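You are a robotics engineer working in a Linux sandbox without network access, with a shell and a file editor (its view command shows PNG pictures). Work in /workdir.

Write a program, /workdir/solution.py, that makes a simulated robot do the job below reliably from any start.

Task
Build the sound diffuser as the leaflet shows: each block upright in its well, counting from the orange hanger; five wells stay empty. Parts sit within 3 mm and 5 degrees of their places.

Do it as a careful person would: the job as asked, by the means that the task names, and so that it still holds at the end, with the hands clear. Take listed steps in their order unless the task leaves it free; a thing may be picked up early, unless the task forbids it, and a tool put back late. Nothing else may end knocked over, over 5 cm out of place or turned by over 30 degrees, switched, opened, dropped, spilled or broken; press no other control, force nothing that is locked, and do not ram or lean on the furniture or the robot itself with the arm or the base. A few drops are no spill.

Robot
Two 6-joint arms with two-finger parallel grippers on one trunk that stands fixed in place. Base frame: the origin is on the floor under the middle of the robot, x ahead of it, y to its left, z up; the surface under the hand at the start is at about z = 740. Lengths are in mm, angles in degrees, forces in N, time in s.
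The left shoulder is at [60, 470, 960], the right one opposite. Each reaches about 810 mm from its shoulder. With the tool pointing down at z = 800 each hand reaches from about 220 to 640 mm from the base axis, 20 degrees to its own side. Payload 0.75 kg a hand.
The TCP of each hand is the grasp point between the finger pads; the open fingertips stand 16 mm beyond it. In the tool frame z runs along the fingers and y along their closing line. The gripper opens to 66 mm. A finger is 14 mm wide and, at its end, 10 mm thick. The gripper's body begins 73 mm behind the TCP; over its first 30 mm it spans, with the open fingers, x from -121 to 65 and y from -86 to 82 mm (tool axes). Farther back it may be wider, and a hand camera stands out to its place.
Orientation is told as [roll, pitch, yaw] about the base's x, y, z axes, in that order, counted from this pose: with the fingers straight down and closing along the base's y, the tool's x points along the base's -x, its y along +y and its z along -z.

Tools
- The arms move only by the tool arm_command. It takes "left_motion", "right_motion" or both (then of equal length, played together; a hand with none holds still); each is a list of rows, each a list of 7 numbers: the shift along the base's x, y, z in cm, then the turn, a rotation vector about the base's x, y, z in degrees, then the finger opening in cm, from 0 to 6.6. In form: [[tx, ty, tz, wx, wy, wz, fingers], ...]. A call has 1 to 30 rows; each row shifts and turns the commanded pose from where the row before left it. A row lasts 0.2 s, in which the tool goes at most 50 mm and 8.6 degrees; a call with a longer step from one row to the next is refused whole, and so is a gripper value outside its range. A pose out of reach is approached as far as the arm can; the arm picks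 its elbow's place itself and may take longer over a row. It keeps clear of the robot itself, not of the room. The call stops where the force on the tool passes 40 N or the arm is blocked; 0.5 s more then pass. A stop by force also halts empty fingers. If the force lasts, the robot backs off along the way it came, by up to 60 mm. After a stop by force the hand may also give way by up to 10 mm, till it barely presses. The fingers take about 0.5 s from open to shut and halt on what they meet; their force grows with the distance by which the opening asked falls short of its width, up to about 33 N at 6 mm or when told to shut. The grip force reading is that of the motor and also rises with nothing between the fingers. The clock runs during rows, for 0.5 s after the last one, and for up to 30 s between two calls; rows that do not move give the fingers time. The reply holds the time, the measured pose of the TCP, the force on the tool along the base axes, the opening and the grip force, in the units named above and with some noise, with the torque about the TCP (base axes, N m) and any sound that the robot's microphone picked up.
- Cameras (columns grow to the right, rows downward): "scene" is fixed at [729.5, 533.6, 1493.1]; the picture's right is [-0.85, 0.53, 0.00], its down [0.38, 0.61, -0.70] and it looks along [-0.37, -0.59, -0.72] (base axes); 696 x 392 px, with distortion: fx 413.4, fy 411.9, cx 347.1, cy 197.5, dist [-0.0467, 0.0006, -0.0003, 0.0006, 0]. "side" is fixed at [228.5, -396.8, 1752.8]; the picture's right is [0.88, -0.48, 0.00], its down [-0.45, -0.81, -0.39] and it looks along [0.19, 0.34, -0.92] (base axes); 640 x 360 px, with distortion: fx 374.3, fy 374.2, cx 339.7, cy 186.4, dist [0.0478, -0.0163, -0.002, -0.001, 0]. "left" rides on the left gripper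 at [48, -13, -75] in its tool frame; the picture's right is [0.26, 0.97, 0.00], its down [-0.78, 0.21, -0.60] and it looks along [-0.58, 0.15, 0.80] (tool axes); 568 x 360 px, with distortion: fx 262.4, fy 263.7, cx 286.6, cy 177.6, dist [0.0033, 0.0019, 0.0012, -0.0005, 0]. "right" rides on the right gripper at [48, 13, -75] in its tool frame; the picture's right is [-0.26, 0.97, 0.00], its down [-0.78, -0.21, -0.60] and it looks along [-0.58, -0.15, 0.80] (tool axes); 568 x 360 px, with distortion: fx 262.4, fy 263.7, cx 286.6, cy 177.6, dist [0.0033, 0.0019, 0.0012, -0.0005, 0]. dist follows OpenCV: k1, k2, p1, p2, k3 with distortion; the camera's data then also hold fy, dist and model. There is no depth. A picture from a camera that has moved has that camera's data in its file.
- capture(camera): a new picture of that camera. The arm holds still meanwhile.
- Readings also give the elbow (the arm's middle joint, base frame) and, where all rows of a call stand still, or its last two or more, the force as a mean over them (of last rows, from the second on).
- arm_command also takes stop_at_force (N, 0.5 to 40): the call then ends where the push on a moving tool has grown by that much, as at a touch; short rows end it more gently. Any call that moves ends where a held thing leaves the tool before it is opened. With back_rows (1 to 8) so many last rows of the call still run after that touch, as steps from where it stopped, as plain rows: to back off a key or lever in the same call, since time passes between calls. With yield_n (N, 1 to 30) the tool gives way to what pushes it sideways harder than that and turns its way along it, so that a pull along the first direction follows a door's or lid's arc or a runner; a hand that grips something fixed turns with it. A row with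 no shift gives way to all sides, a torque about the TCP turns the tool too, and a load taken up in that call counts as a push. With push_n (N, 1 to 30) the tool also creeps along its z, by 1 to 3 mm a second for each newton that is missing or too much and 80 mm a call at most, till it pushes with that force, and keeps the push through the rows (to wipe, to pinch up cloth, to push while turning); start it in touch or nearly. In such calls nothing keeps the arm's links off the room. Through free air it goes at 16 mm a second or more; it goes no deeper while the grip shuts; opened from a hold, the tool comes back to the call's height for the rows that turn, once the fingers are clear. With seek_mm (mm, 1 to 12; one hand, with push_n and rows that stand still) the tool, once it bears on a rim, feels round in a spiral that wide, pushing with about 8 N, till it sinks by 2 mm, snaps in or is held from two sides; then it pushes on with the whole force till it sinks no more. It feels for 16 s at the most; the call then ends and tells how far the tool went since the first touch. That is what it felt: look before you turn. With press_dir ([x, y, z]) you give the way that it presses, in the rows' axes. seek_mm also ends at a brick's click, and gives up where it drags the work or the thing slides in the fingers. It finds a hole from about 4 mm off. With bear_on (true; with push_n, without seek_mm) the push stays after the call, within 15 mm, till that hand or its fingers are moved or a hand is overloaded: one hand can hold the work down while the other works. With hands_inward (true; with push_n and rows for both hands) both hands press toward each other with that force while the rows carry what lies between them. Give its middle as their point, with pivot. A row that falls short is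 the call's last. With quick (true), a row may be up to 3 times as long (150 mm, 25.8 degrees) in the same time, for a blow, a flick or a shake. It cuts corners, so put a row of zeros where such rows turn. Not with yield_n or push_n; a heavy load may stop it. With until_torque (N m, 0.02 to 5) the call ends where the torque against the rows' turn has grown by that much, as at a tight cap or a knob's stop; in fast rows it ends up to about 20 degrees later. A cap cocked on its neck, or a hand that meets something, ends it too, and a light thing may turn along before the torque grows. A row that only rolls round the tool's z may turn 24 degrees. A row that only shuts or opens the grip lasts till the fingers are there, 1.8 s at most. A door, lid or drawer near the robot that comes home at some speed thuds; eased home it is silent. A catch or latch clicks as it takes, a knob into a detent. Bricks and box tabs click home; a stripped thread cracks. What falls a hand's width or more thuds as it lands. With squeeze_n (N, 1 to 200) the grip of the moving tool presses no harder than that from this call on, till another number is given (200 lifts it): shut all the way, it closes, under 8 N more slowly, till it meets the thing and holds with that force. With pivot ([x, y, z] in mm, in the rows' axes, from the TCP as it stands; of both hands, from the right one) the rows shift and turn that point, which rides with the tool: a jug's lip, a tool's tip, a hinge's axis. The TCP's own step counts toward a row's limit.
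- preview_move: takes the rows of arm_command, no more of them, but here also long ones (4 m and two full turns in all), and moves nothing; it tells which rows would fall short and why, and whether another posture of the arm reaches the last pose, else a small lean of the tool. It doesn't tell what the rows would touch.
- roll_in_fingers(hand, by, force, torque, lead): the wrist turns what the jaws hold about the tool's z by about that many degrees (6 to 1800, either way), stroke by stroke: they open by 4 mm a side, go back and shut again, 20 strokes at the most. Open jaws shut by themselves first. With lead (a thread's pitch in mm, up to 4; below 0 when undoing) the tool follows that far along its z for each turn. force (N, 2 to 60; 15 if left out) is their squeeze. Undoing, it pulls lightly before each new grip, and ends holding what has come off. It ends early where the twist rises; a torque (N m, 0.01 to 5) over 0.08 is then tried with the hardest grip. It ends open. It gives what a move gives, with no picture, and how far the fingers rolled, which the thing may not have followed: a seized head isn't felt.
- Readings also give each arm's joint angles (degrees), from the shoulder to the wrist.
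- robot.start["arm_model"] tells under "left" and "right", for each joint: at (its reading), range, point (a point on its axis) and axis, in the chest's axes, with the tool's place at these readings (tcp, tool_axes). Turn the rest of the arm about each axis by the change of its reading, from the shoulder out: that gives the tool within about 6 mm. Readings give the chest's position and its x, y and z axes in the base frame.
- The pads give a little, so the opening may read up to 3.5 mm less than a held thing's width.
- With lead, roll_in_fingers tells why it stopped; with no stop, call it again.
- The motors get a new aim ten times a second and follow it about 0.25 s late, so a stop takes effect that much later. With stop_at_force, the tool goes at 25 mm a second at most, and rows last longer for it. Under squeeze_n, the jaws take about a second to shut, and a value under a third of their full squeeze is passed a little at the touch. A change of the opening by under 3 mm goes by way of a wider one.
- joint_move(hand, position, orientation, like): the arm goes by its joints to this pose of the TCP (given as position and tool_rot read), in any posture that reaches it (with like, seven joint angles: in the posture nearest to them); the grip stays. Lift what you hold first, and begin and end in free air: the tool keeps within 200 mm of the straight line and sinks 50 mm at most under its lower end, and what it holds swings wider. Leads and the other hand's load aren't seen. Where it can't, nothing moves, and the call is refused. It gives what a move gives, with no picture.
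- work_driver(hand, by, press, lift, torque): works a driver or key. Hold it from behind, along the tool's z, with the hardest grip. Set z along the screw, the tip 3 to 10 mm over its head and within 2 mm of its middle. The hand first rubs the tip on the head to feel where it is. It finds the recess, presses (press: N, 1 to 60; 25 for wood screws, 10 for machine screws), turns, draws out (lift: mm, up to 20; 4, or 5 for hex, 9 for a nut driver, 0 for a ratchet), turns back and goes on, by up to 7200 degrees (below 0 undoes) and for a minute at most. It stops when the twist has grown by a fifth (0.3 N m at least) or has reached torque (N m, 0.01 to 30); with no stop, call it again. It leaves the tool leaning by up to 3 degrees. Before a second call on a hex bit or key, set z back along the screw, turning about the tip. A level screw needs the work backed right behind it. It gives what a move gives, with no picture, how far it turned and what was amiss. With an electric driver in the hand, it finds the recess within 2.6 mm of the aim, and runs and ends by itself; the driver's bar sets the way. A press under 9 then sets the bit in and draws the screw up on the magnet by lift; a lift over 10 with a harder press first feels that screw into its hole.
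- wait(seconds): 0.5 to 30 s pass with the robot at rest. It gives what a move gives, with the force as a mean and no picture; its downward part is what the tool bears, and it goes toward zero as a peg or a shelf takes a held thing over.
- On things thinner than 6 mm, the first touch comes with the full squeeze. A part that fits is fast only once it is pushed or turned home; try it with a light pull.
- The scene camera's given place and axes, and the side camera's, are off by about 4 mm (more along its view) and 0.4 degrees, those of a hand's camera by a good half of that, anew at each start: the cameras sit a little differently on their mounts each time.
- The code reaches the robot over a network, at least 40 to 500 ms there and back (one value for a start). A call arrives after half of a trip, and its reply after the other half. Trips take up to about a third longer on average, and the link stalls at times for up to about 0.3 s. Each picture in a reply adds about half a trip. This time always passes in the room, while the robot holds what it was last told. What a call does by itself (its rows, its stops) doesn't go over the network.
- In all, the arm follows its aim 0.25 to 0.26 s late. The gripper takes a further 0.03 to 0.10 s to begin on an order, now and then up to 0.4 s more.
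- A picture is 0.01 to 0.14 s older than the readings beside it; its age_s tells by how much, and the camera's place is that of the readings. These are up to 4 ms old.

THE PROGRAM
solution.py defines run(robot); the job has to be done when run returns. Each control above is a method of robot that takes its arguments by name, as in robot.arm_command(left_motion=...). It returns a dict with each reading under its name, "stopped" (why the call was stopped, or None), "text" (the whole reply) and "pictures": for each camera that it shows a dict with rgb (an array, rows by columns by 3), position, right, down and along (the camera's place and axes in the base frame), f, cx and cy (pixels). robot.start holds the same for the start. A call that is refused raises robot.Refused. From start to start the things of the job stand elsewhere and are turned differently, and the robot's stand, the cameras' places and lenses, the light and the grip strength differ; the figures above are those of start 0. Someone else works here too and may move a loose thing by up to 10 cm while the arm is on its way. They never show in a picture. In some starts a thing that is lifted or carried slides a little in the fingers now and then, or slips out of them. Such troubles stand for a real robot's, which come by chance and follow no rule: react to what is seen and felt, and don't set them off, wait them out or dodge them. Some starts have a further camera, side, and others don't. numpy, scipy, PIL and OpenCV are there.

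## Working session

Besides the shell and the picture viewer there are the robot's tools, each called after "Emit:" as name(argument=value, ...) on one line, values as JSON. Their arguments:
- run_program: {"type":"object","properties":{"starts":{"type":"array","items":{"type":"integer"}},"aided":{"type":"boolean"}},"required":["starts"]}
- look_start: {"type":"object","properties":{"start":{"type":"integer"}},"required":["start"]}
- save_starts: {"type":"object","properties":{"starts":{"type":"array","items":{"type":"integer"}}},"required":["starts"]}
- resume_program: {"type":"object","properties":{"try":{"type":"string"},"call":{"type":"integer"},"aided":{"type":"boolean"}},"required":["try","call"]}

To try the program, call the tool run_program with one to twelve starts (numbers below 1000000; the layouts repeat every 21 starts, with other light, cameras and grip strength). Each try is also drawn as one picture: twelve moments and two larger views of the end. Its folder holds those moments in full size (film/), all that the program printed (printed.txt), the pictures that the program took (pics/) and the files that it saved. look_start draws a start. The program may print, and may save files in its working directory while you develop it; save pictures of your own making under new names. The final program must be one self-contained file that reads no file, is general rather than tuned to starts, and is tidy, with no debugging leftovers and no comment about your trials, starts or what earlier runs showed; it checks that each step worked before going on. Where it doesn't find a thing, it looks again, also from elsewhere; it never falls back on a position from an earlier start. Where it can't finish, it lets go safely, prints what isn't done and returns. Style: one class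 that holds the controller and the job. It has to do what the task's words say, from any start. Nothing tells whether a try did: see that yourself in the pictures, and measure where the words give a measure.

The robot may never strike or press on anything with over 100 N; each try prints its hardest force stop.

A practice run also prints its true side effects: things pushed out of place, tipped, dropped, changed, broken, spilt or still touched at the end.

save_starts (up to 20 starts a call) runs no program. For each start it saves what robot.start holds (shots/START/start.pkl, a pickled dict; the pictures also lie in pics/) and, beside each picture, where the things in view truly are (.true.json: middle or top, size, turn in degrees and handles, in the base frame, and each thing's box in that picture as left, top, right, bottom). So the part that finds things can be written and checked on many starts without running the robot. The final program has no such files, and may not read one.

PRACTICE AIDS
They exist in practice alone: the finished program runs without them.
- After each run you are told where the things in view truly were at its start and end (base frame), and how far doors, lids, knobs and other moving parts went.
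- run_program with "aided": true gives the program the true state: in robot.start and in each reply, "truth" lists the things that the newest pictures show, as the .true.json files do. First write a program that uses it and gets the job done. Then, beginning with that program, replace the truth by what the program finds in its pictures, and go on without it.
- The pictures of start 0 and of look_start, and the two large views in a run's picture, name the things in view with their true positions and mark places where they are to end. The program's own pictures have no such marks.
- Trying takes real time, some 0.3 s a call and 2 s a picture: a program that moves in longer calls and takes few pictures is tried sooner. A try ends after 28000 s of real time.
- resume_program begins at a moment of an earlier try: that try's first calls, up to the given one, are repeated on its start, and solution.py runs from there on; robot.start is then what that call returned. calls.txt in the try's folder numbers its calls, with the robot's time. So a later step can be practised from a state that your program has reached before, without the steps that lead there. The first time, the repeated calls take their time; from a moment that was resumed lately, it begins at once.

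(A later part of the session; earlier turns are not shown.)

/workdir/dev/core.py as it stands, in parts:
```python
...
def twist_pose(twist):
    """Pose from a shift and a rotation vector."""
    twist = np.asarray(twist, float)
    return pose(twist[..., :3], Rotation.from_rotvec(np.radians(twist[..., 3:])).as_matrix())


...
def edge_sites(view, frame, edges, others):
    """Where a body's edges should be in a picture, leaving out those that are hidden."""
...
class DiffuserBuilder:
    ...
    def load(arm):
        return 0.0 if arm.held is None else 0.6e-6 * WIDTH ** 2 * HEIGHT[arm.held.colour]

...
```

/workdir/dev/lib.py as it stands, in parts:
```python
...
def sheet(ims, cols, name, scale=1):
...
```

Emit:
run_program(starts=[0,1,2,3,7,20])

```text
start 0: the program ran to its end; ended at 224 s after 108 calls; force stops 0; side effects: none; picture: runs/007_start0/film.png
truly, at the start (base frame, mm): diffuser block middle [398.0, 86.0, 780.0], turned 3.0 degrees; diffuser block middle [483.0, -323.0, 767.0], turned 89.0 degrees; diffuser block middle [705.0, -368.0, 792.0], turned -60.0 degrees; diffuser block middle [305.0, -101.0, 755.0], turned -154.0 degrees; diffuser block middle [343.0, 207.0, 755.0], turned 22.0 degrees; diffuser block middle [373.0, -420.0, 792.0], turned 69.0 degrees; diffuser block middle [317.0, 69.0, 780.0], turned -147.0 degrees; diffuser block middle [507.0, -397.0, 767.0], turned 130.0 degrees; diffuser block middle [417.0, -270.0, 792.0], turned -167.0 degrees; diffuser block middle [504.0, -246.0, 767.0], turned -69.0 degrees; diffuser block middle [469.0, 140.0, 755.0], turned -113.0 degrees; diffuser block middle [509.0, 239.0, 780.0], turned -49.0 degrees; diffuser block middle [562.0, 177.0, 780.0],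 turned 178.0 degrees; diffuser block middle [643.0, 201.0, 755.0], turned 0.0 degrees; diffuser block middle [325.0, -282.0, 767.0], turned -39.0 degrees; diffuser block middle [600.0, -392.0, 792.0], turned -150.0 degrees
truly, at the end (base frame, mm): diffuser block middle [398.0, 86.0, 780.0], turned 3.0 degrees; diffuser block middle [483.0, -323.0, 767.0], turned 89.0 degrees; diffuser block middle [705.0, -368.0, 792.0], turned -60.0 degrees; diffuser block middle [305.0, -101.0, 755.0], turned -154.0 degrees; diffuser block middle [343.0, 207.0, 755.0], turned 22.0 degrees; diffuser block middle [373.0, -420.0, 792.0], turned 69.0 degrees; diffuser block middle [317.0, 69.0, 780.0], turned -147.0 degrees; diffuser block middle [507.0, -397.0, 767.0], turned 130.0 degrees; diffuser block middle [417.0, -270.0, 792.0], turned -167.0 degrees; diffuser block middle [504.0, -246.0, 767.0], turned -69.0 degrees; diffuser block middle [469.0, 140.0, 755.0], turned -113.0 degrees; diffuser block middle [509.0, 239.0, 780.0], turned -49.0 degrees; diffuser block middle [562.0, 177.0, 780.0], turned 178.0 degrees; diffuser block middle [643.0, 201.0, 755.0], turned 0.0 degrees; diffuser block middle [325.0, -282.0, 767.0], turned -39.0 degrees; diffuser block middle [600.0, -392.0, 792.0], turned -150.0 degrees
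, 349) [-5.72  1.01 -1.53  0.06  0.56 -0.08] 4.0 41
left 90 30 True (359, 417) [-1.56 -1.03  0.67  0.19 -0.02  0.04] 2.7 45
left 90 0 True (406, 433) [-0.41 -0.04  0.2   0.17  0.11 -0.05] 1.8 49
left 120 0 True (304, 335) [ 0.03  0.12 -0.19  0.08  0.02 -0.01] 0.7 53
left 70 -10 True (353, 374) [-0.02  0.12  0.05 -0.03 -0.02 -0.01] 0.7 58
[ 0.26 -0.1   0.31 -0.99 -1.26 -1.5  -0.   -0.12 -0.43 -0.24 -3.94 -5.4  -2.7   0.13 -0.4  -8.41 -0.07 -0.25 -0.2 ] 
 [0.08 0.27 0.83 0.04 0.13 0.29 0.02 0.2  0.19 0.23 0.79 0.71 1.39 0.36 0.51 0.66 0.06 0.17 0.23]
left 330 60 True (249, 272) [-0.93 -0.03 -0.01 -0.04  0.21 -0.07] 1.6
left 350 300 True (91, 104) [ 0.51 -0.24  0.02  0.57 -0.03 -0.04] 2.6
left 480 250 False (36, 37) [-0.26 -0.63  0.52  0.17 -0.07 -0.09] 1.8
left 620 330 False (0, 0) [0. 0. 0. 0. 0. 0.] 0.0
left 640 130 True (193, 212) [ 0.47 -0.62 -0.32  0.12 -0.13  0.05] 2.1
left 520 280 False (0, 0) [0. 0. 0. 0. 0. 0.] 0.0
right 45 0 False (211, 391) [18.48  1.73 -3.61 -2.69 -2.74  1.76] 1.3 112
right 45 -18 True (330, 359) [ 8.09  1.89 -6.11 -2.36 -0.89  1.56] 1.1 116
right 0 0 True (344, 358) [ 1.81 -2.47  0.67  0.37 -0.41  0.06] 2.4 121
right -30 10 True (343, 376) [ 0.5  -0.21  0.11  0.18  0.08 -0.12] 1.3 125
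right 0 30 True (351, 407) [-0.49  0.57 -1.08 -0.49  0.33 -0.16] 2.4 130
right 20 -10 True (290, 299) [ 0.21  0.35 -0.03 -0.03 -0.21  0.04] 1.5 136
right 45 35 True (338, 458) [ 0.42  0.83  0.28 -0.04 -0.29 -0.1 ] 1.8 144
right 45 15 True (327, 382) [-0.09 -0.11  0.18 -0.13 -0.01 -0.1 ] 1.6 150
right 90 30 True (344, 427) [-0.    0.87  0.01 -0.27 -0.14 -0.09] 3.1 159
right 90 0 True (337, 382) [ 0.01  0.02  0.05 -0.13  0.03  0.  ] 1.0 165
right 120 0 True (310, 340) [ 0.18 -0.37 -0.1   0.01  0.    0.03] 1.3 170
right 70 -10 True (337, 353) [ 0.11 -0.32 -0.21  0.02 -0.02 -0.03] 1.1 175
[-0.86 -0.34  0.01  2.78  0.32  1.09  0.01 -0.1  -0.39 -0.19 -0.45 -7.87 -3.15 -0.95 -1.82 -5.98 -0.18  0.14  0.12] 
 [0.09 0.19 0.65 0.03 0.09 0.28 0.01 0.18 0.18 0.19 0.7  0.68 1.18 0.34 0.52 0.57 0.06 0.16 0.21]
right 330 60 True (370, 431) [-0.13  0.13  0.9   0.02  0.37  0.08] 3.0
right 350 300 True (168, 173) [-0.14 -0.12  0.99 -0.49  0.06 -0.  ] 2.4
right 480 250 True (134, 180) [-0.52 -0.53  0.48 -0.21  0.15  0.08] 2.1
right 620 330 False (8, 9) [-0.13  1.22  0.53 -0.11 -0.11  0.18] 2.2
right 640 130 True (142, 153) [ 0.02 -0.25  0.6  -0.19  0.26  0.01] 1.1
right 520 280 False (1, 1) [-0.   -0.39 -0.03  0.01  0.01 -0.08] 0.7
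time 243.0124216079712 17.014539821

start 1: the program ran to its end; ended at 222 s after 108 calls; force stops 0; side effects: none; picture: runs/007_start1/film.png
truly, at the start (base frame, mm): diffuser block middle [338.0, 325.0, 780.0], turned 42.0 degrees; diffuser block middle [562.0, -198.0, 767.0], turned 90.0 degrees; diffuser block middle [443.0, -170.0, 792.0], turned 62.0 degrees; diffuser block middle [296.0, -38.0, 755.0], turned 8.0 degrees; diffuser block middle [429.0, 266.0, 755.0], turned 141.0 degrees; diffuser block middle [646.0, -226.0, 792.0], turned -37.0 degrees; diffuser block middle [618.0, 302.0, 780.0], turned -142.0 degrees; diffuser block middle [488.0, -281.0, 767.0], turned 21.0 degrees; diffuser block middle [343.0, -281.0, 792.0], turned -35.0 degrees; diffuser block middle [645.0, -366.0, 767.0], turned -128.0 degrees; diffuser block middle [314.0, 123.0, 755.0], turned 13.0 degrees; diffuser block middle [549.0, 290.0, 780.0], turned 164.0 degrees; diffuser block middle [669.0, 143.0, 780.0], turned 175.0 degrees; diffuser block middle [688.0, 224.0, 755.0], turned -96.0 degrees; diffuser block middle [534.0, -130.0, 767.0], turned -127.0 degrees; diffuser block middle [725.0, -294.0, 792.0], turned 68.0 degrees
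truly, at the end (base frame, mm): diffuser block middle [338.0, 325.0, 780.0], turned 42.0 degrees; diffuser block middle [562.0, -198.0, 767.0], turned 90.0 degrees; diffuser block middle [443.0, -170.0, 792.0], turned 62.0 degrees; diffuser block middle [296.0, -38.0, 755.0], turned 8.0 degrees; diffuser block middle [429.0, 266.0, 755.0], turned 141.0 degrees; diffuser block middle [646.0, -226.0, 792.0], turned -37.0 degrees; diffuser block middle [618.0, 302.0, 780.0], turned -142.0 degrees; diffuser block middle [488.0, -281.0, 767.0], turned 21.0 degrees; diffuser block middle [343.0, -281.0, 792.0], turned -35.0 degrees; diffuser block middle [645.0, -366.0, 767.0], turned -128.0 degrees; diffuser block middle [314.0, 123.0, 755.0], turned 13.0 degrees; diffuser block middle [549.0, 290.0, 780.0], turned 164.0 degrees; diffuser block middle [669.0, 143.0, 780.0], turned 175.0 degrees; diffuser block middle [688.0, 224.0, 755.0], turned -96.0 degrees; diffuser block middle [534.0, -130.0, 767.0], turned -127.0 degrees; diffuser block middle [725.0, -294.0, 792.0], turned 68.0 degrees
left 45 15 True (350, 370) [-3.95  0.2  -0.11 -0.1   0.6  -0.19] 6.7 40
left 90 30 True (364, 413) [-4.56 -0.01  0.69 -0.17  0.19 -0.59] 6.2 46
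left 90 0 True (376, 388) [-1.18  1.49 -0.38  0.16  0.29 -0.08] 3.6 50
left 120 0 True (359, 370) [ 0.23  0.46 -0.6   0.13  0.1  -0.04] 2.1 53
left 70 -10 True (350, 357) [-0.72  0.1  -0.43 -0.06  0.34  0.06] 3.3 58
[ 0.64 -0.2   1.59 -0.62 -0.18 -5.39  0.02 -0.56 -0.79 -0.31 -4.53  1.29 -5.52  0.69  2.12 -4.95 -0.01  0.14  0.08] 
 [0.11 0.22 0.82 0.04 0.09 0.28 0.02 0.22 0.18 0.2  0.93 0.83 1.19 0.35 0.52 0.56 0.06 0.16 0.21]
left 330 60 True (409, 427) [-2.3  -0.99 -0.33 -0.15  0.64 -0.12] 4.7
left 350 300 True (126, 130) [-1.71 -1.19  1.36  0.05 -0.07 -0.03] 3.3
left 480 250 True (104, 108) [-0.99 -0.43  0.09  0.22  0.07 -0.03] 2.2
left 620 330 False (1, 1) [ 0.24 -0.    0.05  0.01 -0.01 -0.05] 0.4
left 640 130 True (160, 166) [-0.09  0.49  0.57  0.13  0.09  0.05] 1.1
left 520 280 False (0, 0) [0. 0. 0. 0. 0. 0.] 0.0
right 45 0 True (367, 369) [ 5.7   6.71  0.93  1.03 -1.43 -0.63] 0.6 111
right 45 -18 True (299, 301) [-0.03 -0.01  0.48  0.34  0.13 -0.02] 1.4 116
right 0 0 True (300, 300) [-0.74 -1.27  0.22  0.05 -0.19 -0.01] 1.1 122
right -30 10 True (292, 292) [-0.32 -0.29 -0.16  0.12 -0.1   0.05] 1.0 128
right 0 30 True (363, 403) [-1.13 -2.84 -2.39 -0.24  0.21 -0.08] 2.8 132
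right 20 -10 True (270, 274) [ 0.42 -0.29  0.07  0.09 -0.06 -0.02] 1.2 139
right 45 35 True (377, 459) [ 1.56 -0.28  1.07 -0.29  0.03 -0.14] 3.0 146
right 45 15 True (357, 372) [-0.09  0.08  0.13 -0.07 -0.06 -0.07] 1.3 152
right 90 30 True (357, 411) [ 0.21  0.21  0.57 -0.36 -0.15 -0.15] 4.4 160
right 90 0 True (385, 410) [-0.4  -0.24 -0.26 -0.24 -0.07 -0.03] 2.2 166
right 120 0 True (354, 379) [ 0.34  0.27 -0.09 -0.19 -0.08  0.02] 2.3 170
right 70 -10 True (347, 351) [-0.1  -0.16  0.1   0.01 -0.01  0.  ] 0.8 175
[ 0.09 -0.03  0.02  0.37  2.26 -0.48 -0.02 -0.05 -0.17 -0.47  8.96  1.48 -0.61  1.45 -1.03 -0.94  0.01  0.05  0.02] 
 [0.08 0.22 0.8  0.04 0.08 0.26 0.01 0.2  0.17 0.2  0.7  0.62 1.1  0.31 0.42 0.55 0.05 0.15 0.2 ]
right 330 60 True (373, 381) [-0.98  0.26  1.14 -0.03  0.25  0.08] 2.7
right 350 300 True (102, 103) [ 0.96  0.08  1.21 -0.09 -0.1   0.04] 1.9
right 480 250 True (68, 70) [-0.26  0.65  0.44 -0.23  0.09  0.03] 2.0
right 620 330 False (0, 0) [0. 0. 0. 0. 0. 0.] 0.0
right 640 130 True (170, 172) [ 0.8   1.1   1.73 -0.01  0.04  0.01] 3.8
right 520 280 False (0, 0) [0. 0. 0. 0. 0. 0.] 0.0
time 235.17663383483887 16.9729852

start 2: the program ran to its end; ended at 228 s after 108 calls; force stops 0; side effects: none; picture: runs/007_start2/film.png
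truly, at the start (base frame, mm): diffuser block middle [310.0, -117.0, 780.0], turned -120.0 degrees; diffuser block middle [432.0, -409.0, 767.0], turned 74.0 degrees; diffuser block middle [359.0, -452.0, 792.0], turned -4.0 degrees; diffuser block middle [427.0, 46.0, 755.0], turned 98.0 degrees; diffuser block middle [570.0, 127.0, 755.0], turned -55.0 degrees; diffuser block middle [655.0, -248.0, 792.0], turned -151.0 degrees; diffuser block middle [373.0, 139.0, 780.0], turned 167.0 degrees; diffuser block middle [306.0, -30.0, 767.0], turned 93.0 degrees; diffuser block middle [459.0, -341.0, 792.0], turned -120.0 degrees; diffuser block middle [551.0, -368.0, 767.0], turned -94.0 degrees; diffuser block middle [586.0, 198.0, 755.0], turned -108.0 degrees; diffuser block middle [549.0, 50.0, 780.0], turned 87.0 degrees; diffuser block middle [350.0, 42.0, 780.0], turned -163.0 degrees; diffuser block middle [449.0, 129.0, 755.0], turned -73.0 degrees; diffuser block middle [605.0, -312.0, 767.0], turned -94.0 degrees; diffuser block middle [342.0, -303.0, 792.0], turned -175.0 degrees
truly, at the end (base frame, mm): diffuser block middle [310.0, -117.0, 780.0], turned -120.0 degrees; diffuser block middle [432.0, -409.0, 767.0], turned 74.0 degrees; diffuser block middle [359.0, -452.0, 792.0], turned -4.0 degrees; diffuser block middle [427.0, 46.0, 755.0], turned 98.0 degrees; diffuser block middle [570.0, 127.0, 755.0], turned -55.0 degrees; diffuser block middle [655.0, -248.0, 792.0], turned -151.0 degrees; diffuser block middle [373.0, 139.0, 780.0], turned 167.0 degrees; diffuser block middle [306.0, -30.0, 767.0], turned 93.0 degrees; diffuser block middle [459.0, -341.0, 792.0], turned -120.0 degrees; diffuser block middle [551.0, -368.0, 767.0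], turned -94.0 degrees; diffuser block middle [586.0, 198.0, 755.0], turned -108.0 degrees; diffuser block middle [549.0, 50.0, 780.0], turned 87.0 degrees; diffuser block middle [350.0, 42.0, 780.0], turned -163.0 degrees; diffuser block middle [449.0, 129.0, 755.0], turned -73.0 degrees; diffuser block middle [605.0, -312.0, 767.0], turned -94.0 degrees; diffuser block middle [342.0, -303.0, 792.0], turned -175.0 degrees
.89  1.75  1.25  0.08 -0.5   0.24] 5.1 43
left 90 30 True (374, 415) [ 0.36  1.08 -2.29  0.87 -0.13 -0.  ] 5.8 48
left 90 0 True (417, 438) [ 0.85  3.26 -0.5   0.4  -0.16  0.1 ] 4.5 53
left 120 0 True (286, 309) [ 0.59  1.24 -0.67  0.26 -0.03  0.06] 2.5 58
left 70 -10 True (389, 398) [ 0.12  0.43  0.22  0.01 -0.11  0.04] 1.4 62
[ 1.16 -0.38  1.17 -3.87  1.57  1.84  0.01 -0.28 -0.24  0.    4.81  6.97 -1.81  0.32 -0.03 -7.33 -0.16 -0.17 -0.13] 
 [0.09 0.29 0.82 0.04 0.1  0.28 0.02 0.2  0.18 0.24 0.88 0.71 1.35 0.33 0.5  0.59 0.06 0.16 0.21]
left 330 60 True (203, 204) [-0.38  0.51  0.16  0.09  0.07 -0.05] 0.9
left 350 300 True (63, 67) [-0.24  0.34 -0.3   0.21 -0.22 -0.03] 1.2
left 480 250 False (17, 18) [ 0.09 -0.34  0.1   0.02 -0.05 -0.05] 0.6
left 620 330 False (0, 0) [0. 0. 0. 0. 0. 0.] 0.0
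left 640 130 True (197, 206) [ 0.26 -0.11 -0.1   0.24 -0.15  0.1 ] 2.1
left 520 280 False (0, 0) [0. 0. 0. 0. 0. 0.] 0.0
right 45 0 True (236, 376) [-0.71 -2.61 -2.29 -1.21 -0.42  1.21] 0.4 117
right 45 -18 True (219, 347) [-0.25 -0.45  1.82 -0.2   0.31 -0.18] 1.3 121
right 0 0 True (350, 354) [-0.5  -5.32 -0.49  0.02 -0.24 -0.09] 3.6 125
right -30 10 False (339, 377) [ 2.64  3.67 -1.8   0.35 -0.06  0.08] 8.7 130
right 0 30 True (349, 406) [-3.16  3.32 -2.09  0.08  0.47  0.28] 4.2 134
right 20 -10 False (285, 289) [-0.71 -4.36 -1.76 -0.45  0.08 -0.16] 8.9 142
right 45 35 False (189, 460) [ 0.43 10.01  6.52  0.61 -0.81  0.27] 10.9 149
right 45 15 False (182, 366) [-0.95  0.08  0.43 -0.43 -0.16 -0.13] 2.8 154
right 90 30 False (204, 411) [ 4.26  7.65 -1.63  0.1  -0.8  -0.27] 9.4 162
right 90 0 False (168, 360) [ 3.82 -1.9   0.14 -0.06 -0.42 -0.09] 5.3 169
right 120 0 False (154, 322) [ 7.44 -1.58 -1.42 -0.26 -0.52 -0.15] 8.0 174
right 70 -10 True (182, 303) [ 1.   -3.7  -1.64 -0.39 -0.22 -0.06] 6.8 180
[-0.21 -0.28  0.48  1.37 -0.06  0.84  0.08 -0.28 -0.29  0.3   4.6  -3.27 -0.76  0.78 -0.72 -2.97 -0.07 -0.   -0.  ] 
 [0.26 0.77 0.93 0.12 0.2  0.36 0.05 0.24 0.38 0.41 1.97 2.28 2.29 0.71 1.07 1.14 0.13 0.18 0.21]
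right 330 60 True (332, 376) [-0.32 -3.86  2.31 -0.24  0.29 -0.08] 6.0
right 350 300 True (135, 148) [ 1.73 -1.25  5.43 -0.39 -0.49 -0.05] 3.9
right 480 250 False (161, 214) [-1.81 -6.59 -0.66 -0.39  0.01  0.01] 12.0
right 620 330 False (9, 9) [-0.95 -2.66 -1.14  0.21  0.24 -0.5 ] 4.3
right 640 130 True (67, 105) [-2.02  1.61  0.03  0.31  0.02  0.02] 4.0
right 520 280 False (13, 13) [ 2.51 -2.18  0.81 -0.15 -0.17  0.03] 5.1
time 251.01801204681396 16.606870941

start 3: the program ran to its end; ended at 209 s after 108 calls; force stops 0; side effects: none; picture: runs/007_start3/film.png
truly, at the start (base frame, mm): diffuser block middle [629.0, 250.0, 780.0], turned 130.0 degrees; diffuser block middle [553.0, -206.0, 767.0], turned -85.0 degrees; diffuser block middle [385.0, -294.0, 792.0], turned -9.0 degrees; diffuser block middle [469.0, 168.0, 755.0], turned -147.0 degrees; diffuser block middle [315.0, -29.0, 755.0], turned -158.0 degrees; diffuser block middle [482.0, -289.0, 792.0], turned -156.0 degrees; diffuser block middle [301.0, 75.0, 780.0], turned -13.0 degrees; diffuser block middle [435.0, -219.0, 767.0], turned 17.0 degrees; diffuser block middle [315.0, -109.0, 792.0], turned -82.0 degrees; diffuser block middle [684.0, -80.0, 767.0], turned -1.0 degrees; diffuser block middle [366.0, 154.0, 755.0], turned 153.0 degrees; diffuser block middle [495.0, 250.0, 780.0], turned -135.0 degrees; diffuser block middle [595.0, 122.0, 780.0], turned -10.0 degrees; diffuser block middle [352.0, 309.0, 755.0], turned 178.0 degrees; diffuser block middle [618.0, -314.0, 767.0], turned -48.0 degrees; diffuser block middle [489.0, -387.0, 792.0], turned -55.0 degrees
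truly, at the end (base frame, mm): diffuser block middle [629.0, 250.0, 780.0], turned 130.0 degrees; diffuser block middle [553.0, -206.0, 767.0], turned -85.0 degrees; diffuser block middle [385.0, -294.0, 792.0], turned -9.0 degrees; diffuser block middle [469.0, 168.0, 755.0], turned -147.0 degrees; diffuser block middle [315.0, -29.0, 755.0], turned -158.0 degrees; diffuser block middle [482.0, -289.0, 792.0], turned -156.0 degrees; diffuser block middle [301.0, 75.0, 780.0], turned -13.0 degrees; diffuser block middle [435.0, -219.0, 767.0], turned 17.0 degrees; diffuser block middle [315.0, -109.0, 792.0], turned -82.0 degrees; diffuser block middle [684.0, -80.0, 767.0], turned -1.0 degrees; diffuser block middle [366.0, 154.0, 755.0], turned 153.0 degrees; diffuser block middle [495.0, 250.0, 780.0], turned -135.0 degrees; diffuser block middle [595.0, 122.0, 780.0], turned -10.0 degrees; diffuser block middle [352.0, 309.0, 755.0], turned 178.0 degrees; diffuser block middle [618.0, -314.0, 767.0], turned -48.0 degrees; diffuser block middle [489.0, -387.0, 792.0], turned -55.0 degrees
) [-1.43  1.78 -1.38  0.62 -0.21 -0.28] 5.2 38
left 90 30 False (184, 422) [ 0.68 -4.3  -3.18 -0.79 -1.16 -0.34] 11.2 44
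left 90 0 False (233, 404) [ 5.13  0.37  0.98 -1.29  0.1  -0.21] 10.9 47
left 120 0 False (89, 381) [ 2.11 -1.47  0.93 -1.98  0.11 -0.04] 8.1 51
left 70 -10 False (348, 357) [ 3.43  3.57  0.1   0.22  0.16 -0.01] 9.2 54
[  1.26  -6.67   6.91   0.11   0.92   0.04   0.43  -1.    -0.57   1.08   8.53 -11.56 -24.35   1.14   1.12  -9.09   0.51   0.03   0.01] 
 [0.16 1.01 1.55 0.1  0.17 0.3  0.09 0.39 0.29 0.47 1.62 1.83 2.92 0.59 0.82 1.02 0.11 0.17 0.21]
left 330 60 True (391, 393) [ 0.6  -0.44  2.7  -0.32  0.32  0.08] 3.5
left 350 300 True (70, 111) [-2.83  1.83  8.82  2.07 -0.37 -0.63] 5.8
left 480 250 False (71, 87) [-4.91  4.88 -2.85  0.03 -0.14 -0.01] 9.9
left 620 330 False (0, 0) [0. 0. 0. 0. 0. 0.] 0.0
left 640 130 False (67, 196) [-0.85  0.33  1.47 -0.69  0.   -0.09] 4.1
left 520 280 False (0, 0) [0. 0. 0. 0. 0. 0.] 0.0
right 45 0 False (169, 395) [ 7.88 -4.81 -2.6   2.6   5.18 -5.12] 2.2 109
right 45 -18 True (318, 322) [-9.11 -6.96  2.29  2.13  4.57 -5.1 ] 1.9 114
right 0 0 True (323, 325) [-2.72  0.45  0.82  0.61 -0.21  0.04] 2.1 119
right -30 10 True (325, 330) [-0.06  0.05  0.56  0.23 -0.09 -0.02] 1.2 125
right 0 30 True (346, 398) [ 0.49  3.81  6.39  0.74 -0.11 -0.02] 2.5 131
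right 20 -10 True (305, 305) [-0.01  0.91 -0.19  0.16 -0.14  0.01] 2.7 137
right 45 35 True (348, 455) [-1.99 -2.33 -6.87 -0.24  0.32 -0.  ] 3.6 144
right 45 15 True (344, 377) [-0.11  0.   -0.33  0.12 -0.02  0.  ] 1.4 150
right 90 30 True (360, 414) [-1.25  0.48 -1.67  0.08  0.06  0.02] 3.9 157
right 90 0 True (364, 383) [ 0.77  0.19 -0.32  0.22  0.01 -0.04] 2.6 163
right 120 0 True (334, 358) [ 0.57  0.63 -0.64  0.33  0.04  0.01] 4.3 168
right 70 -10 True (349, 357) [-0.12  0.52  0.14  0.19 -0.04  0.04] 2.0 173
[ 1.7   0.08 -1.99 -5.67 -1.65 -4.52  0.02  0.54 -0.14 -0.22 -2.21  8.26 -0.66  1.23 -1.33 -2.33 -0.2  -0.15 -0.13] 
 [0.09 0.23 0.97 0.04 0.09 0.28 0.02 0.23 0.18 0.21 0.76 0.7  1.13 0.33 0.49 0.57 0.06 0.16 0.21]
right 330 60 True (397, 421) [ 0.99 -0.52  3.    0.07  0.4  -0.04] 6.0
right 350 300 True (132, 133) [-0.76 -1.3  -0.36 -0.2   0.23  0.16] 2.7
right 480 250 True (97, 109) [-0.72 -1.27 -0.93 -0.1   0.16  0.19] 3.7
right 620 330 False (1, 1) [-0.51  0.   -0.11  0.02  0.03 -0.1 ] 0.8
right 640 130 True (158, 162) [ 0.47 -0.79 -0.48 -0.1   0.35 -0.18] 3.1
right 520 280 False (0, 0) [0. 0. 0. 0. 0. 0.] 0.0
time 233.5146026611328 17.806894713

start 7: the program ran to its end; ended at 206 s after 108 calls; force stops 0; side effects: none; picture: runs/007_start7/film.png
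truly, at the start (base frame, mm): diffuser block middle [311.0, 53.0, 780.0], turned -163.0 degrees; diffuser block middle [489.0, -244.0, 767.0], turned 25.0 degrees; diffuser block middle [344.0, -408.0, 792.0], turned 73.0 degrees; diffuser block middle [316.0, -93.0, 755.0], turned 98.0 degrees; diffuser block middle [612.0, 71.0, 755.0], turned 157.0 degrees; diffuser block middle [408.0, -259.0, 792.0], turned 2.0 degrees; diffuser block middle [403.0, 122.0, 780.0], turned -8.0 degrees; diffuser block middle [322.0, -215.0, 767.0], turned -179.0 degrees; diffuser block middle [609.0, -308.0, 792.0], turned -82.0 degrees; diffuser block middle [545.0, -463.0, 767.0], turned 14.0 degrees; diffuser block middle [302.0, 159.0, 755.0], turned 113.0 degrees; diffuser block middle [375.0, 192.0, 780.0], turned -59.0 degrees; diffuser block middle [712.0, 214.0, 780.0], turned -178.0 degrees; diffuser block middle [478.0, 157.0, 755.0], turned -12.0 degrees; diffuser block middle [528.0, -355.0, 767.0], turned 50.0 degrees; diffuser block middle [737.0, -390.0, 792.0], turned -98.0 degrees
truly, at the end (base frame, mm): diffuser block middle [311.0, 53.0, 780.0], turned -163.0 degrees; diffuser block middle [489.0, -244.0, 767.0], turned 25.0 degrees; diffuser block middle [344.0, -408.0, 792.0], turned 73.0 degrees; diffuser block middle [316.0, -93.0, 755.0], turned 98.0 degrees; diffuser block middle [612.0, 71.0, 755.0], turned 157.0 degrees; diffuser block middle [408.0, -259.0, 792.0], turned 2.0 degrees; diffuser block middle [403.0, 122.0, 780.0], turned -8.0 degrees; diffuser block middle [322.0, -215.0, 767.0], turned -179.0 degrees; diffuser block middle [609.0, -308.0, 792.0], turned -82.0 degrees; diffuser block middle [545.0, -463.0, 767.0], turned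 14.0 degrees; diffuser block middle [302.0, 159.0, 755.0], turned 113.0 degrees; diffuser block middle [375.0, 192.0, 780.0], turned -59.0 degrees; diffuser block middle [712.0, 214.0, 780.0], turned -178.0 degrees; diffuser block middle [478.0, 157.0, 755.0], turned -12.0 degrees; diffuser block middle [528.0, -355.0, 767.0], turned 50.0 degrees; diffuser block middle [737.0, -390.0, 792.0], turned -98.0 degrees
3 -0.38 -0.11 -0.03  0.64 -0.25] 7.1 39
left 90 30 True (350, 405) [-5.29 -2.22  2.43 -0.16  0.32 -0.67] 7.3 44
left 90 0 True (383, 426) [-3.52  1.38 -0.74  0.42  0.39 -0.23] 7.3 47
left 120 0 True (324, 349) [-1.85  0.49 -1.76  0.44  0.14 -0.09] 5.1 51
left 70 -10 True (342, 376) [-1.74  0.22 -0.44  0.06  0.38 -0.05] 4.0 55
[ 0.9  -0.86  1.15 -2.33  1.18 -0.82  0.01 -0.34 -0.89 -0.59  0.03  3.85 -8.49 -1.05  1.23 -0.3   0.05 -0.07 -0.05] 
 [0.1  0.29 0.89 0.05 0.11 0.27 0.02 0.22 0.19 0.26 0.95 0.84 1.35 0.38 0.53 0.58 0.07 0.16 0.2 ]
left 330 60 True (263, 283) [-4.32 -1.05 -0.47 -0.16  0.61 -0.29] 5.3
left 350 300 True (69, 69) [-2.   -0.85 -0.08  0.63 -0.2   0.04] 3.6
left 480 250 False (27, 28) [-1.23 -0.95  0.67  0.19 -0.07 -0.01] 3.1
left 620 330 False (0, 0) [0. 0. 0. 0. 0. 0.] 0.0
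left 640 130 True (178, 195) [-1.14 -0.15  0.63  0.06  0.   -0.08] 2.3
left 520 280 False (0, 0) [0. 0. 0. 0. 0. 0.] 0.0
right 45 0 False (209, 398) [  2.42 -19.46  -7.44  -2.13   1.76  -1.  ] 0.8 107
right 45 -18 True (320, 357) [ -4.18 -17.67  -4.04  -1.96   3.35  -0.81] 1.2 111
right 0 0 True (347, 359) [-0.81 -0.32 -0.67  0.42 -0.29 -0.02] 2.2 115
right -30 10 True (340, 376) [ 1.   -1.23  0.49  0.26 -0.17 -0.37] 2.4 119
right 0 30 True (353, 408) [-0.38 -2.53 -4.48 -0.54  0.3  -0.24] 1.9 123
right 20 -10 True (279, 288) [-0.27  0.68  0.11 -0.02 -0.02 -0.01] 1.6 127
right 45 35 True (327, 458) [ 0.72  0.1   0.85 -0.24 -0.15 -0.01] 2.4 132
right 45 15 True (322, 378) [-0.64  0.06 -0.43 -0.15  0.   -0.05] 1.9 138
right 90 30 True (331, 421) [-1.28 -0.26 -0.38 -0.23  0.03  0.09] 2.3 145
right 90 0 True (331, 381) [-0.06 -1.27 -0.43 -0.27 -0.03 -0.01] 3.1 150
right 120 0 True (307, 339) [ 0.02 -0.1   0.14  0.02 -0.11  0.02] 1.0 155
right 70 -10 True (333, 352) [ 0.01 -0.31 -0.09  0.05 -0.1  -0.04] 1.4 160
[  0.49   0.44  -0.57  -0.72  -2.81  -0.44  -0.    -0.09   0.04  -0.11 -12.43   1.91  -0.46  -0.62  -0.32  -4.03  -0.09  -0.01  -0.  ] 
 [0.1  0.2  0.76 0.03 0.09 0.27 0.01 0.21 0.17 0.2  0.77 0.75 1.16 0.33 0.51 0.56 0.06 0.15 0.2 ]
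right 330 60 True (371, 447) [-0.96  0.64  0.77 -0.01  0.38  0.02] 3.1
right 350 300 True (144, 149) [ 0.01 -0.22  0.92 -0.14  0.17  0.1 ] 1.3
right 480 250 True (127, 172) [ 0.62 -0.01  1.21 -0.19  0.18  0.11] 2.5
right 620 330 False (7, 7) [ 2.89 -0.1   0.61 -0.09 -0.14  0.43] 6.2
right 640 130 True (136, 157) [ 1.79  1.4   1.57 -0.01  0.27 -0.04] 4.8
right 520 280 False (0, 0) [0. 0. 0. 0. 0. 0.] 0.0
time 223.9179985523224 18.865788531

start 20: the program ran to its end; ended at 258 s after 108 calls; force stops 0; side effects: none; picture: runs/007_start20/film.png
truly, at the start (base frame, mm): diffuser block middle [356.0, 123.0, 780.0], turned -1.0 degrees; diffuser block middle [429.0, -260.0, 767.0], turned -5.0 degrees; diffuser block middle [666.0, -309.0, 792.0], turned 27.0 degrees; diffuser block middle [434.0, 289.0, 755.0], turned -20.0 degrees; diffuser block middle [561.0, 313.0, 755.0], turned -28.0 degrees; diffuser block middle [399.0, -181.0, 792.0], turned -137.0 degrees; diffuser block middle [575.0, 243.0, 780.0], turned -117.0 degrees; diffuser block middle [498.0, -95.0, 767.0], turned -97.0 degrees; diffuser block middle [352.0, 9.0, 792.0], turned 132.0 degrees; diffuser block middle [567.0, -304.0, 767.0], turned -59.0 degrees; diffuser block middle [583.0, -95.0, 755.0], turned -34.0 degrees; diffuser block middle [734.0, 335.0, 780.0], turned -7.0 degrees; diffuser block middle [500.0, 261.0, 780.0], turned -87.0 degrees; diffuser block middle [637.0, 344.0, 755.0], turned -33.0 degrees; diffuser block middle [699.0, -218.0, 767.0], turned 158.0 degrees; diffuser block middle [618.0, -166.0, 792.0], turned -97.0 degrees
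truly, at the end (base frame, mm): diffuser block middle [356.0, 123.0, 780.0], turned -1.0 degrees; diffuser block middle [429.0, -260.0, 767.0], turned -5.0 degrees; diffuser block middle [666.0, -309.0, 792.0], turned 27.0 degrees; diffuser block middle [434.0, 289.0, 755.0], turned -20.0 degrees; diffuser block middle [561.0, 313.0, 755.0], turned -28.0 degrees; diffuser block middle [399.0, -181.0, 792.0], turned -137.0 degrees; diffuser block middle [575.0, 243.0, 780.0], turned -117.0 degrees; diffuser block middle [498.0, -95.0, 767.0], turned -97.0 degrees; diffuser block middle [352.0, 9.0, 792.0], turned 132.0 degrees; diffuser block middle [567.0, -304.0, 767.0], turned -59.0 degrees; diffuser block middle [583.0, -95.0, 755.0], turned -34.0 degrees; diffuser block middle [734.0, 335.0, 780.0], turned -7.0 degrees; diffuser block middle [500.0, 261.0, 780.0], turned -87.0 degrees; diffuser block middle [637.0, 344.0, 755.0], turned -33.0 degrees; diffuser block middle [699.0, -218.0, 767.0], turned 158.0 degrees; diffuser block middle [618.0, -166.0, 792.0], turned -97.0 degrees
8  0.34 -0.26] 6.0 45
left 90 30 False (167, 367) [-4.81  6.04  0.24  0.93  0.17 -0.56] 7.3 50
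left 90 0 False (80, 356) [-2.51 -2.34 -5.68  2.13 -0.27  0.36] 13.1 54
left 120 0 False (75, 328) [-4.56  1.72  0.67 -2.81  0.15  0.13] 9.0 59
left 70 -10 False (161, 306) [-0.09  1.57  0.12  0.23  0.14  0.14] 3.3 63
[ 0.06  1.38 -0.7  -0.33  3.32 -0.74 -0.16  0.    0.2  -0.29  9.61  7.03 -6.46 -7.02  2.36  0.99 -0.08 -0.34 -0.2 ] 
 [0.27 0.91 1.34 0.13 0.17 0.41 0.06 0.35 0.38 0.43 1.85 2.99 2.68 1.02 0.95 0.96 0.14 0.22 0.25]
left 330 60 True (368, 445) [-3.76 -0.2  -1.92  0.06  0.51 -0.17] 5.4
left 350 300 False (47, 47) [-1.39  3.78 -0.22  1.55  0.83  0.15] 3.2
left 480 250 False (76, 142) [-1.83  0.27 -1.72  1.51 -1.34  0.88] 3.4
left 620 330 True (71, 72) [-3.47 -0.03  3.45  0.34  1.03 -0.01] 2.7
left 640 130 True (192, 200) [-3.55 -0.99  0.29 -0.03  0.49 -0.03] 6.5
left 520 280 False (3, 9) [-1.15  0.14 -0.61 -0.12  0.13  0.22] 1.8
right 45 0 True (199, 326) [-19.41  11.9    3.04   1.36   0.86   5.1 ] 1.3 125
right 45 -18 True (334, 335) [ 0.88 -6.69 -1.6  -1.29 -0.13 -0.64] 5.3 130
right 0 0 True (243, 243) [ 1.1  -6.67 -1.49 -0.84 -0.19 -0.17] 4.0 136
right -30 10 True (154, 155) [ 3.15  4.81 -0.07  0.05  0.22 -0.87] 6.4 142
right 0 30 True (368, 401) [ 0.24 -2.78 -0.78 -1.    0.09 -0.19] 4.4 148
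right 20 -10 True (163, 164) [ 2.25  1.12  0.9  -0.04 -0.31 -0.07] 2.7 154
right 45 35 True (410, 455) [-2.4  -3.52 -3.62 -0.6  -0.1   0.15] 3.2 162
right 45 15 True (377, 380) [-0.03 -0.19 -0.51 -0.19 -0.03 -0.06] 1.6 170
right 90 30 True (369, 417) [-0.35 -0.23 -0.66 -0.31 -0.07 -0.05] 2.7 176
right 90 0 True (394, 411) [ 0.41 -0.64 -0.26 -0.18 -0.   -0.07] 1.9 182
right 120 0 True (318, 339) [ 0.46 -0.51 -0.47 -0.09 -0.   -0.03] 1.6 188
right 70 -10 True (418, 421) [ 0.08 -0.58  0.11 -0.03  0.   -0.04] 1.5 194
[ 0.19 -0.35  0.98 -0.29 -0.19  4.48  0.02 -0.22 -0.17 -0.18  5.16  0.39 -1.58  0.37 -0.78  1.69 -0.03 -0.15 -0.08] 
 [0.07 0.24 0.79 0.04 0.1  0.27 0.02 0.19 0.15 0.21 0.69 0.58 1.14 0.29 0.38 0.47 0.05 0.16 0.21]
right 330 60 True (409, 410) [-0.33 -0.66  0.04 -0.06  0.06  0.04] 1.4
right 350 300 False (50, 50) [ 0.18  0.25  0.04 -0.5  -0.09 -0.11] 1.9
right 480 250 True (115, 115) [-0.22  0.39  0.65 -0.07  0.07 -0.01] 1.2
right 620 330 False (25, 25) [ 0.09  0.67  0.73 -0.1  -0.11  0.01] 2.0
right 640 130 True (243, 245) [ 0.03  0.17  0.34 -0.07  0.05 -0.03] 1.0
right 520 280 False (0, 0) [0. 0. 0. 0. 0. 0.] 0.0
time 264.83749866485596 18.438668285
```

```bash
cd /workdir/dev; cat > dv.py <<'E'
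import os
os.environ['OMP_NUM_THREADS']=os.environ['OPENBLAS_NUM_THREADS']='1'
from core import *
from lib import sheet
import pickle, json, glob, time
np.set_printoptions(linewidth=200,suppress=True,precision=2)
def log(run,s): return pickle.load(open(f'/workdir/runs/{run:03d}_start{s}/log.pkl','rb'))
PAL=np.array([(40,110,60),(255,220,0),(230,30,30),(40,90,255),(0,0,0),(220,220,220),(150,0,150)],np.uint8)
def dots(im,uv,col=(255,0,0),k=2):
    for u in uv:
        if abs(u).max()<5000: cv2.circle(im,tuple(np.round((u+.5)*k-.5).astype(int).tolist()),1,col,-1)
def big(v,k=2): return cv2.resize(v.rgb,None,fx=k,fy=k,interpolation=cv2.INTER_CUBIC)
E
cat > z.py <<'E'
from dv import *
ims=[]
for s,h,i in((2,'right',0),(20,'left',0),(3,'left',0)):
    L=log(7,s); v=[v for v in L['views'] if v.name==h][i]; print([(u.fit[0],u.fit[1]) for u in L['views'] if u.name==h][:12])
    im=big(v,1.5); v.pose=v.read
    fr=L['frame']@twist_pose(v.fit[2]); p,uv,n,o=edge_sites(v,fr,lattice_edges,[]); dots(im,uv,k=1.5); ims+=[im,cv2.resize(PAL[v.labels],None,fx=1.5,fy=1.5,interpolation=0)]
sheet(ims,2,'z.png')
E
python z.py
```

```text
[(236, 376), (219, 347), (350, 354), (339, 377), (349, 406), (285, 289), (189, 460), (182, 366), (204, 411), (168, 360), (154, 322), (182, 303)]
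[(227, 377), (215, 359), (337, 347), (166, 347), (347, 403), (288, 291), (344, 436), (147, 328), (167, 367), (80, 356), (75, 328), (161, 306)]
[(249, 375), (309, 310), (272, 273), (160, 261), (347, 383), (262, 265), (215, 460), (223, 382), (184, 422), (233, 404), (89, 381), (348, 357)]
```

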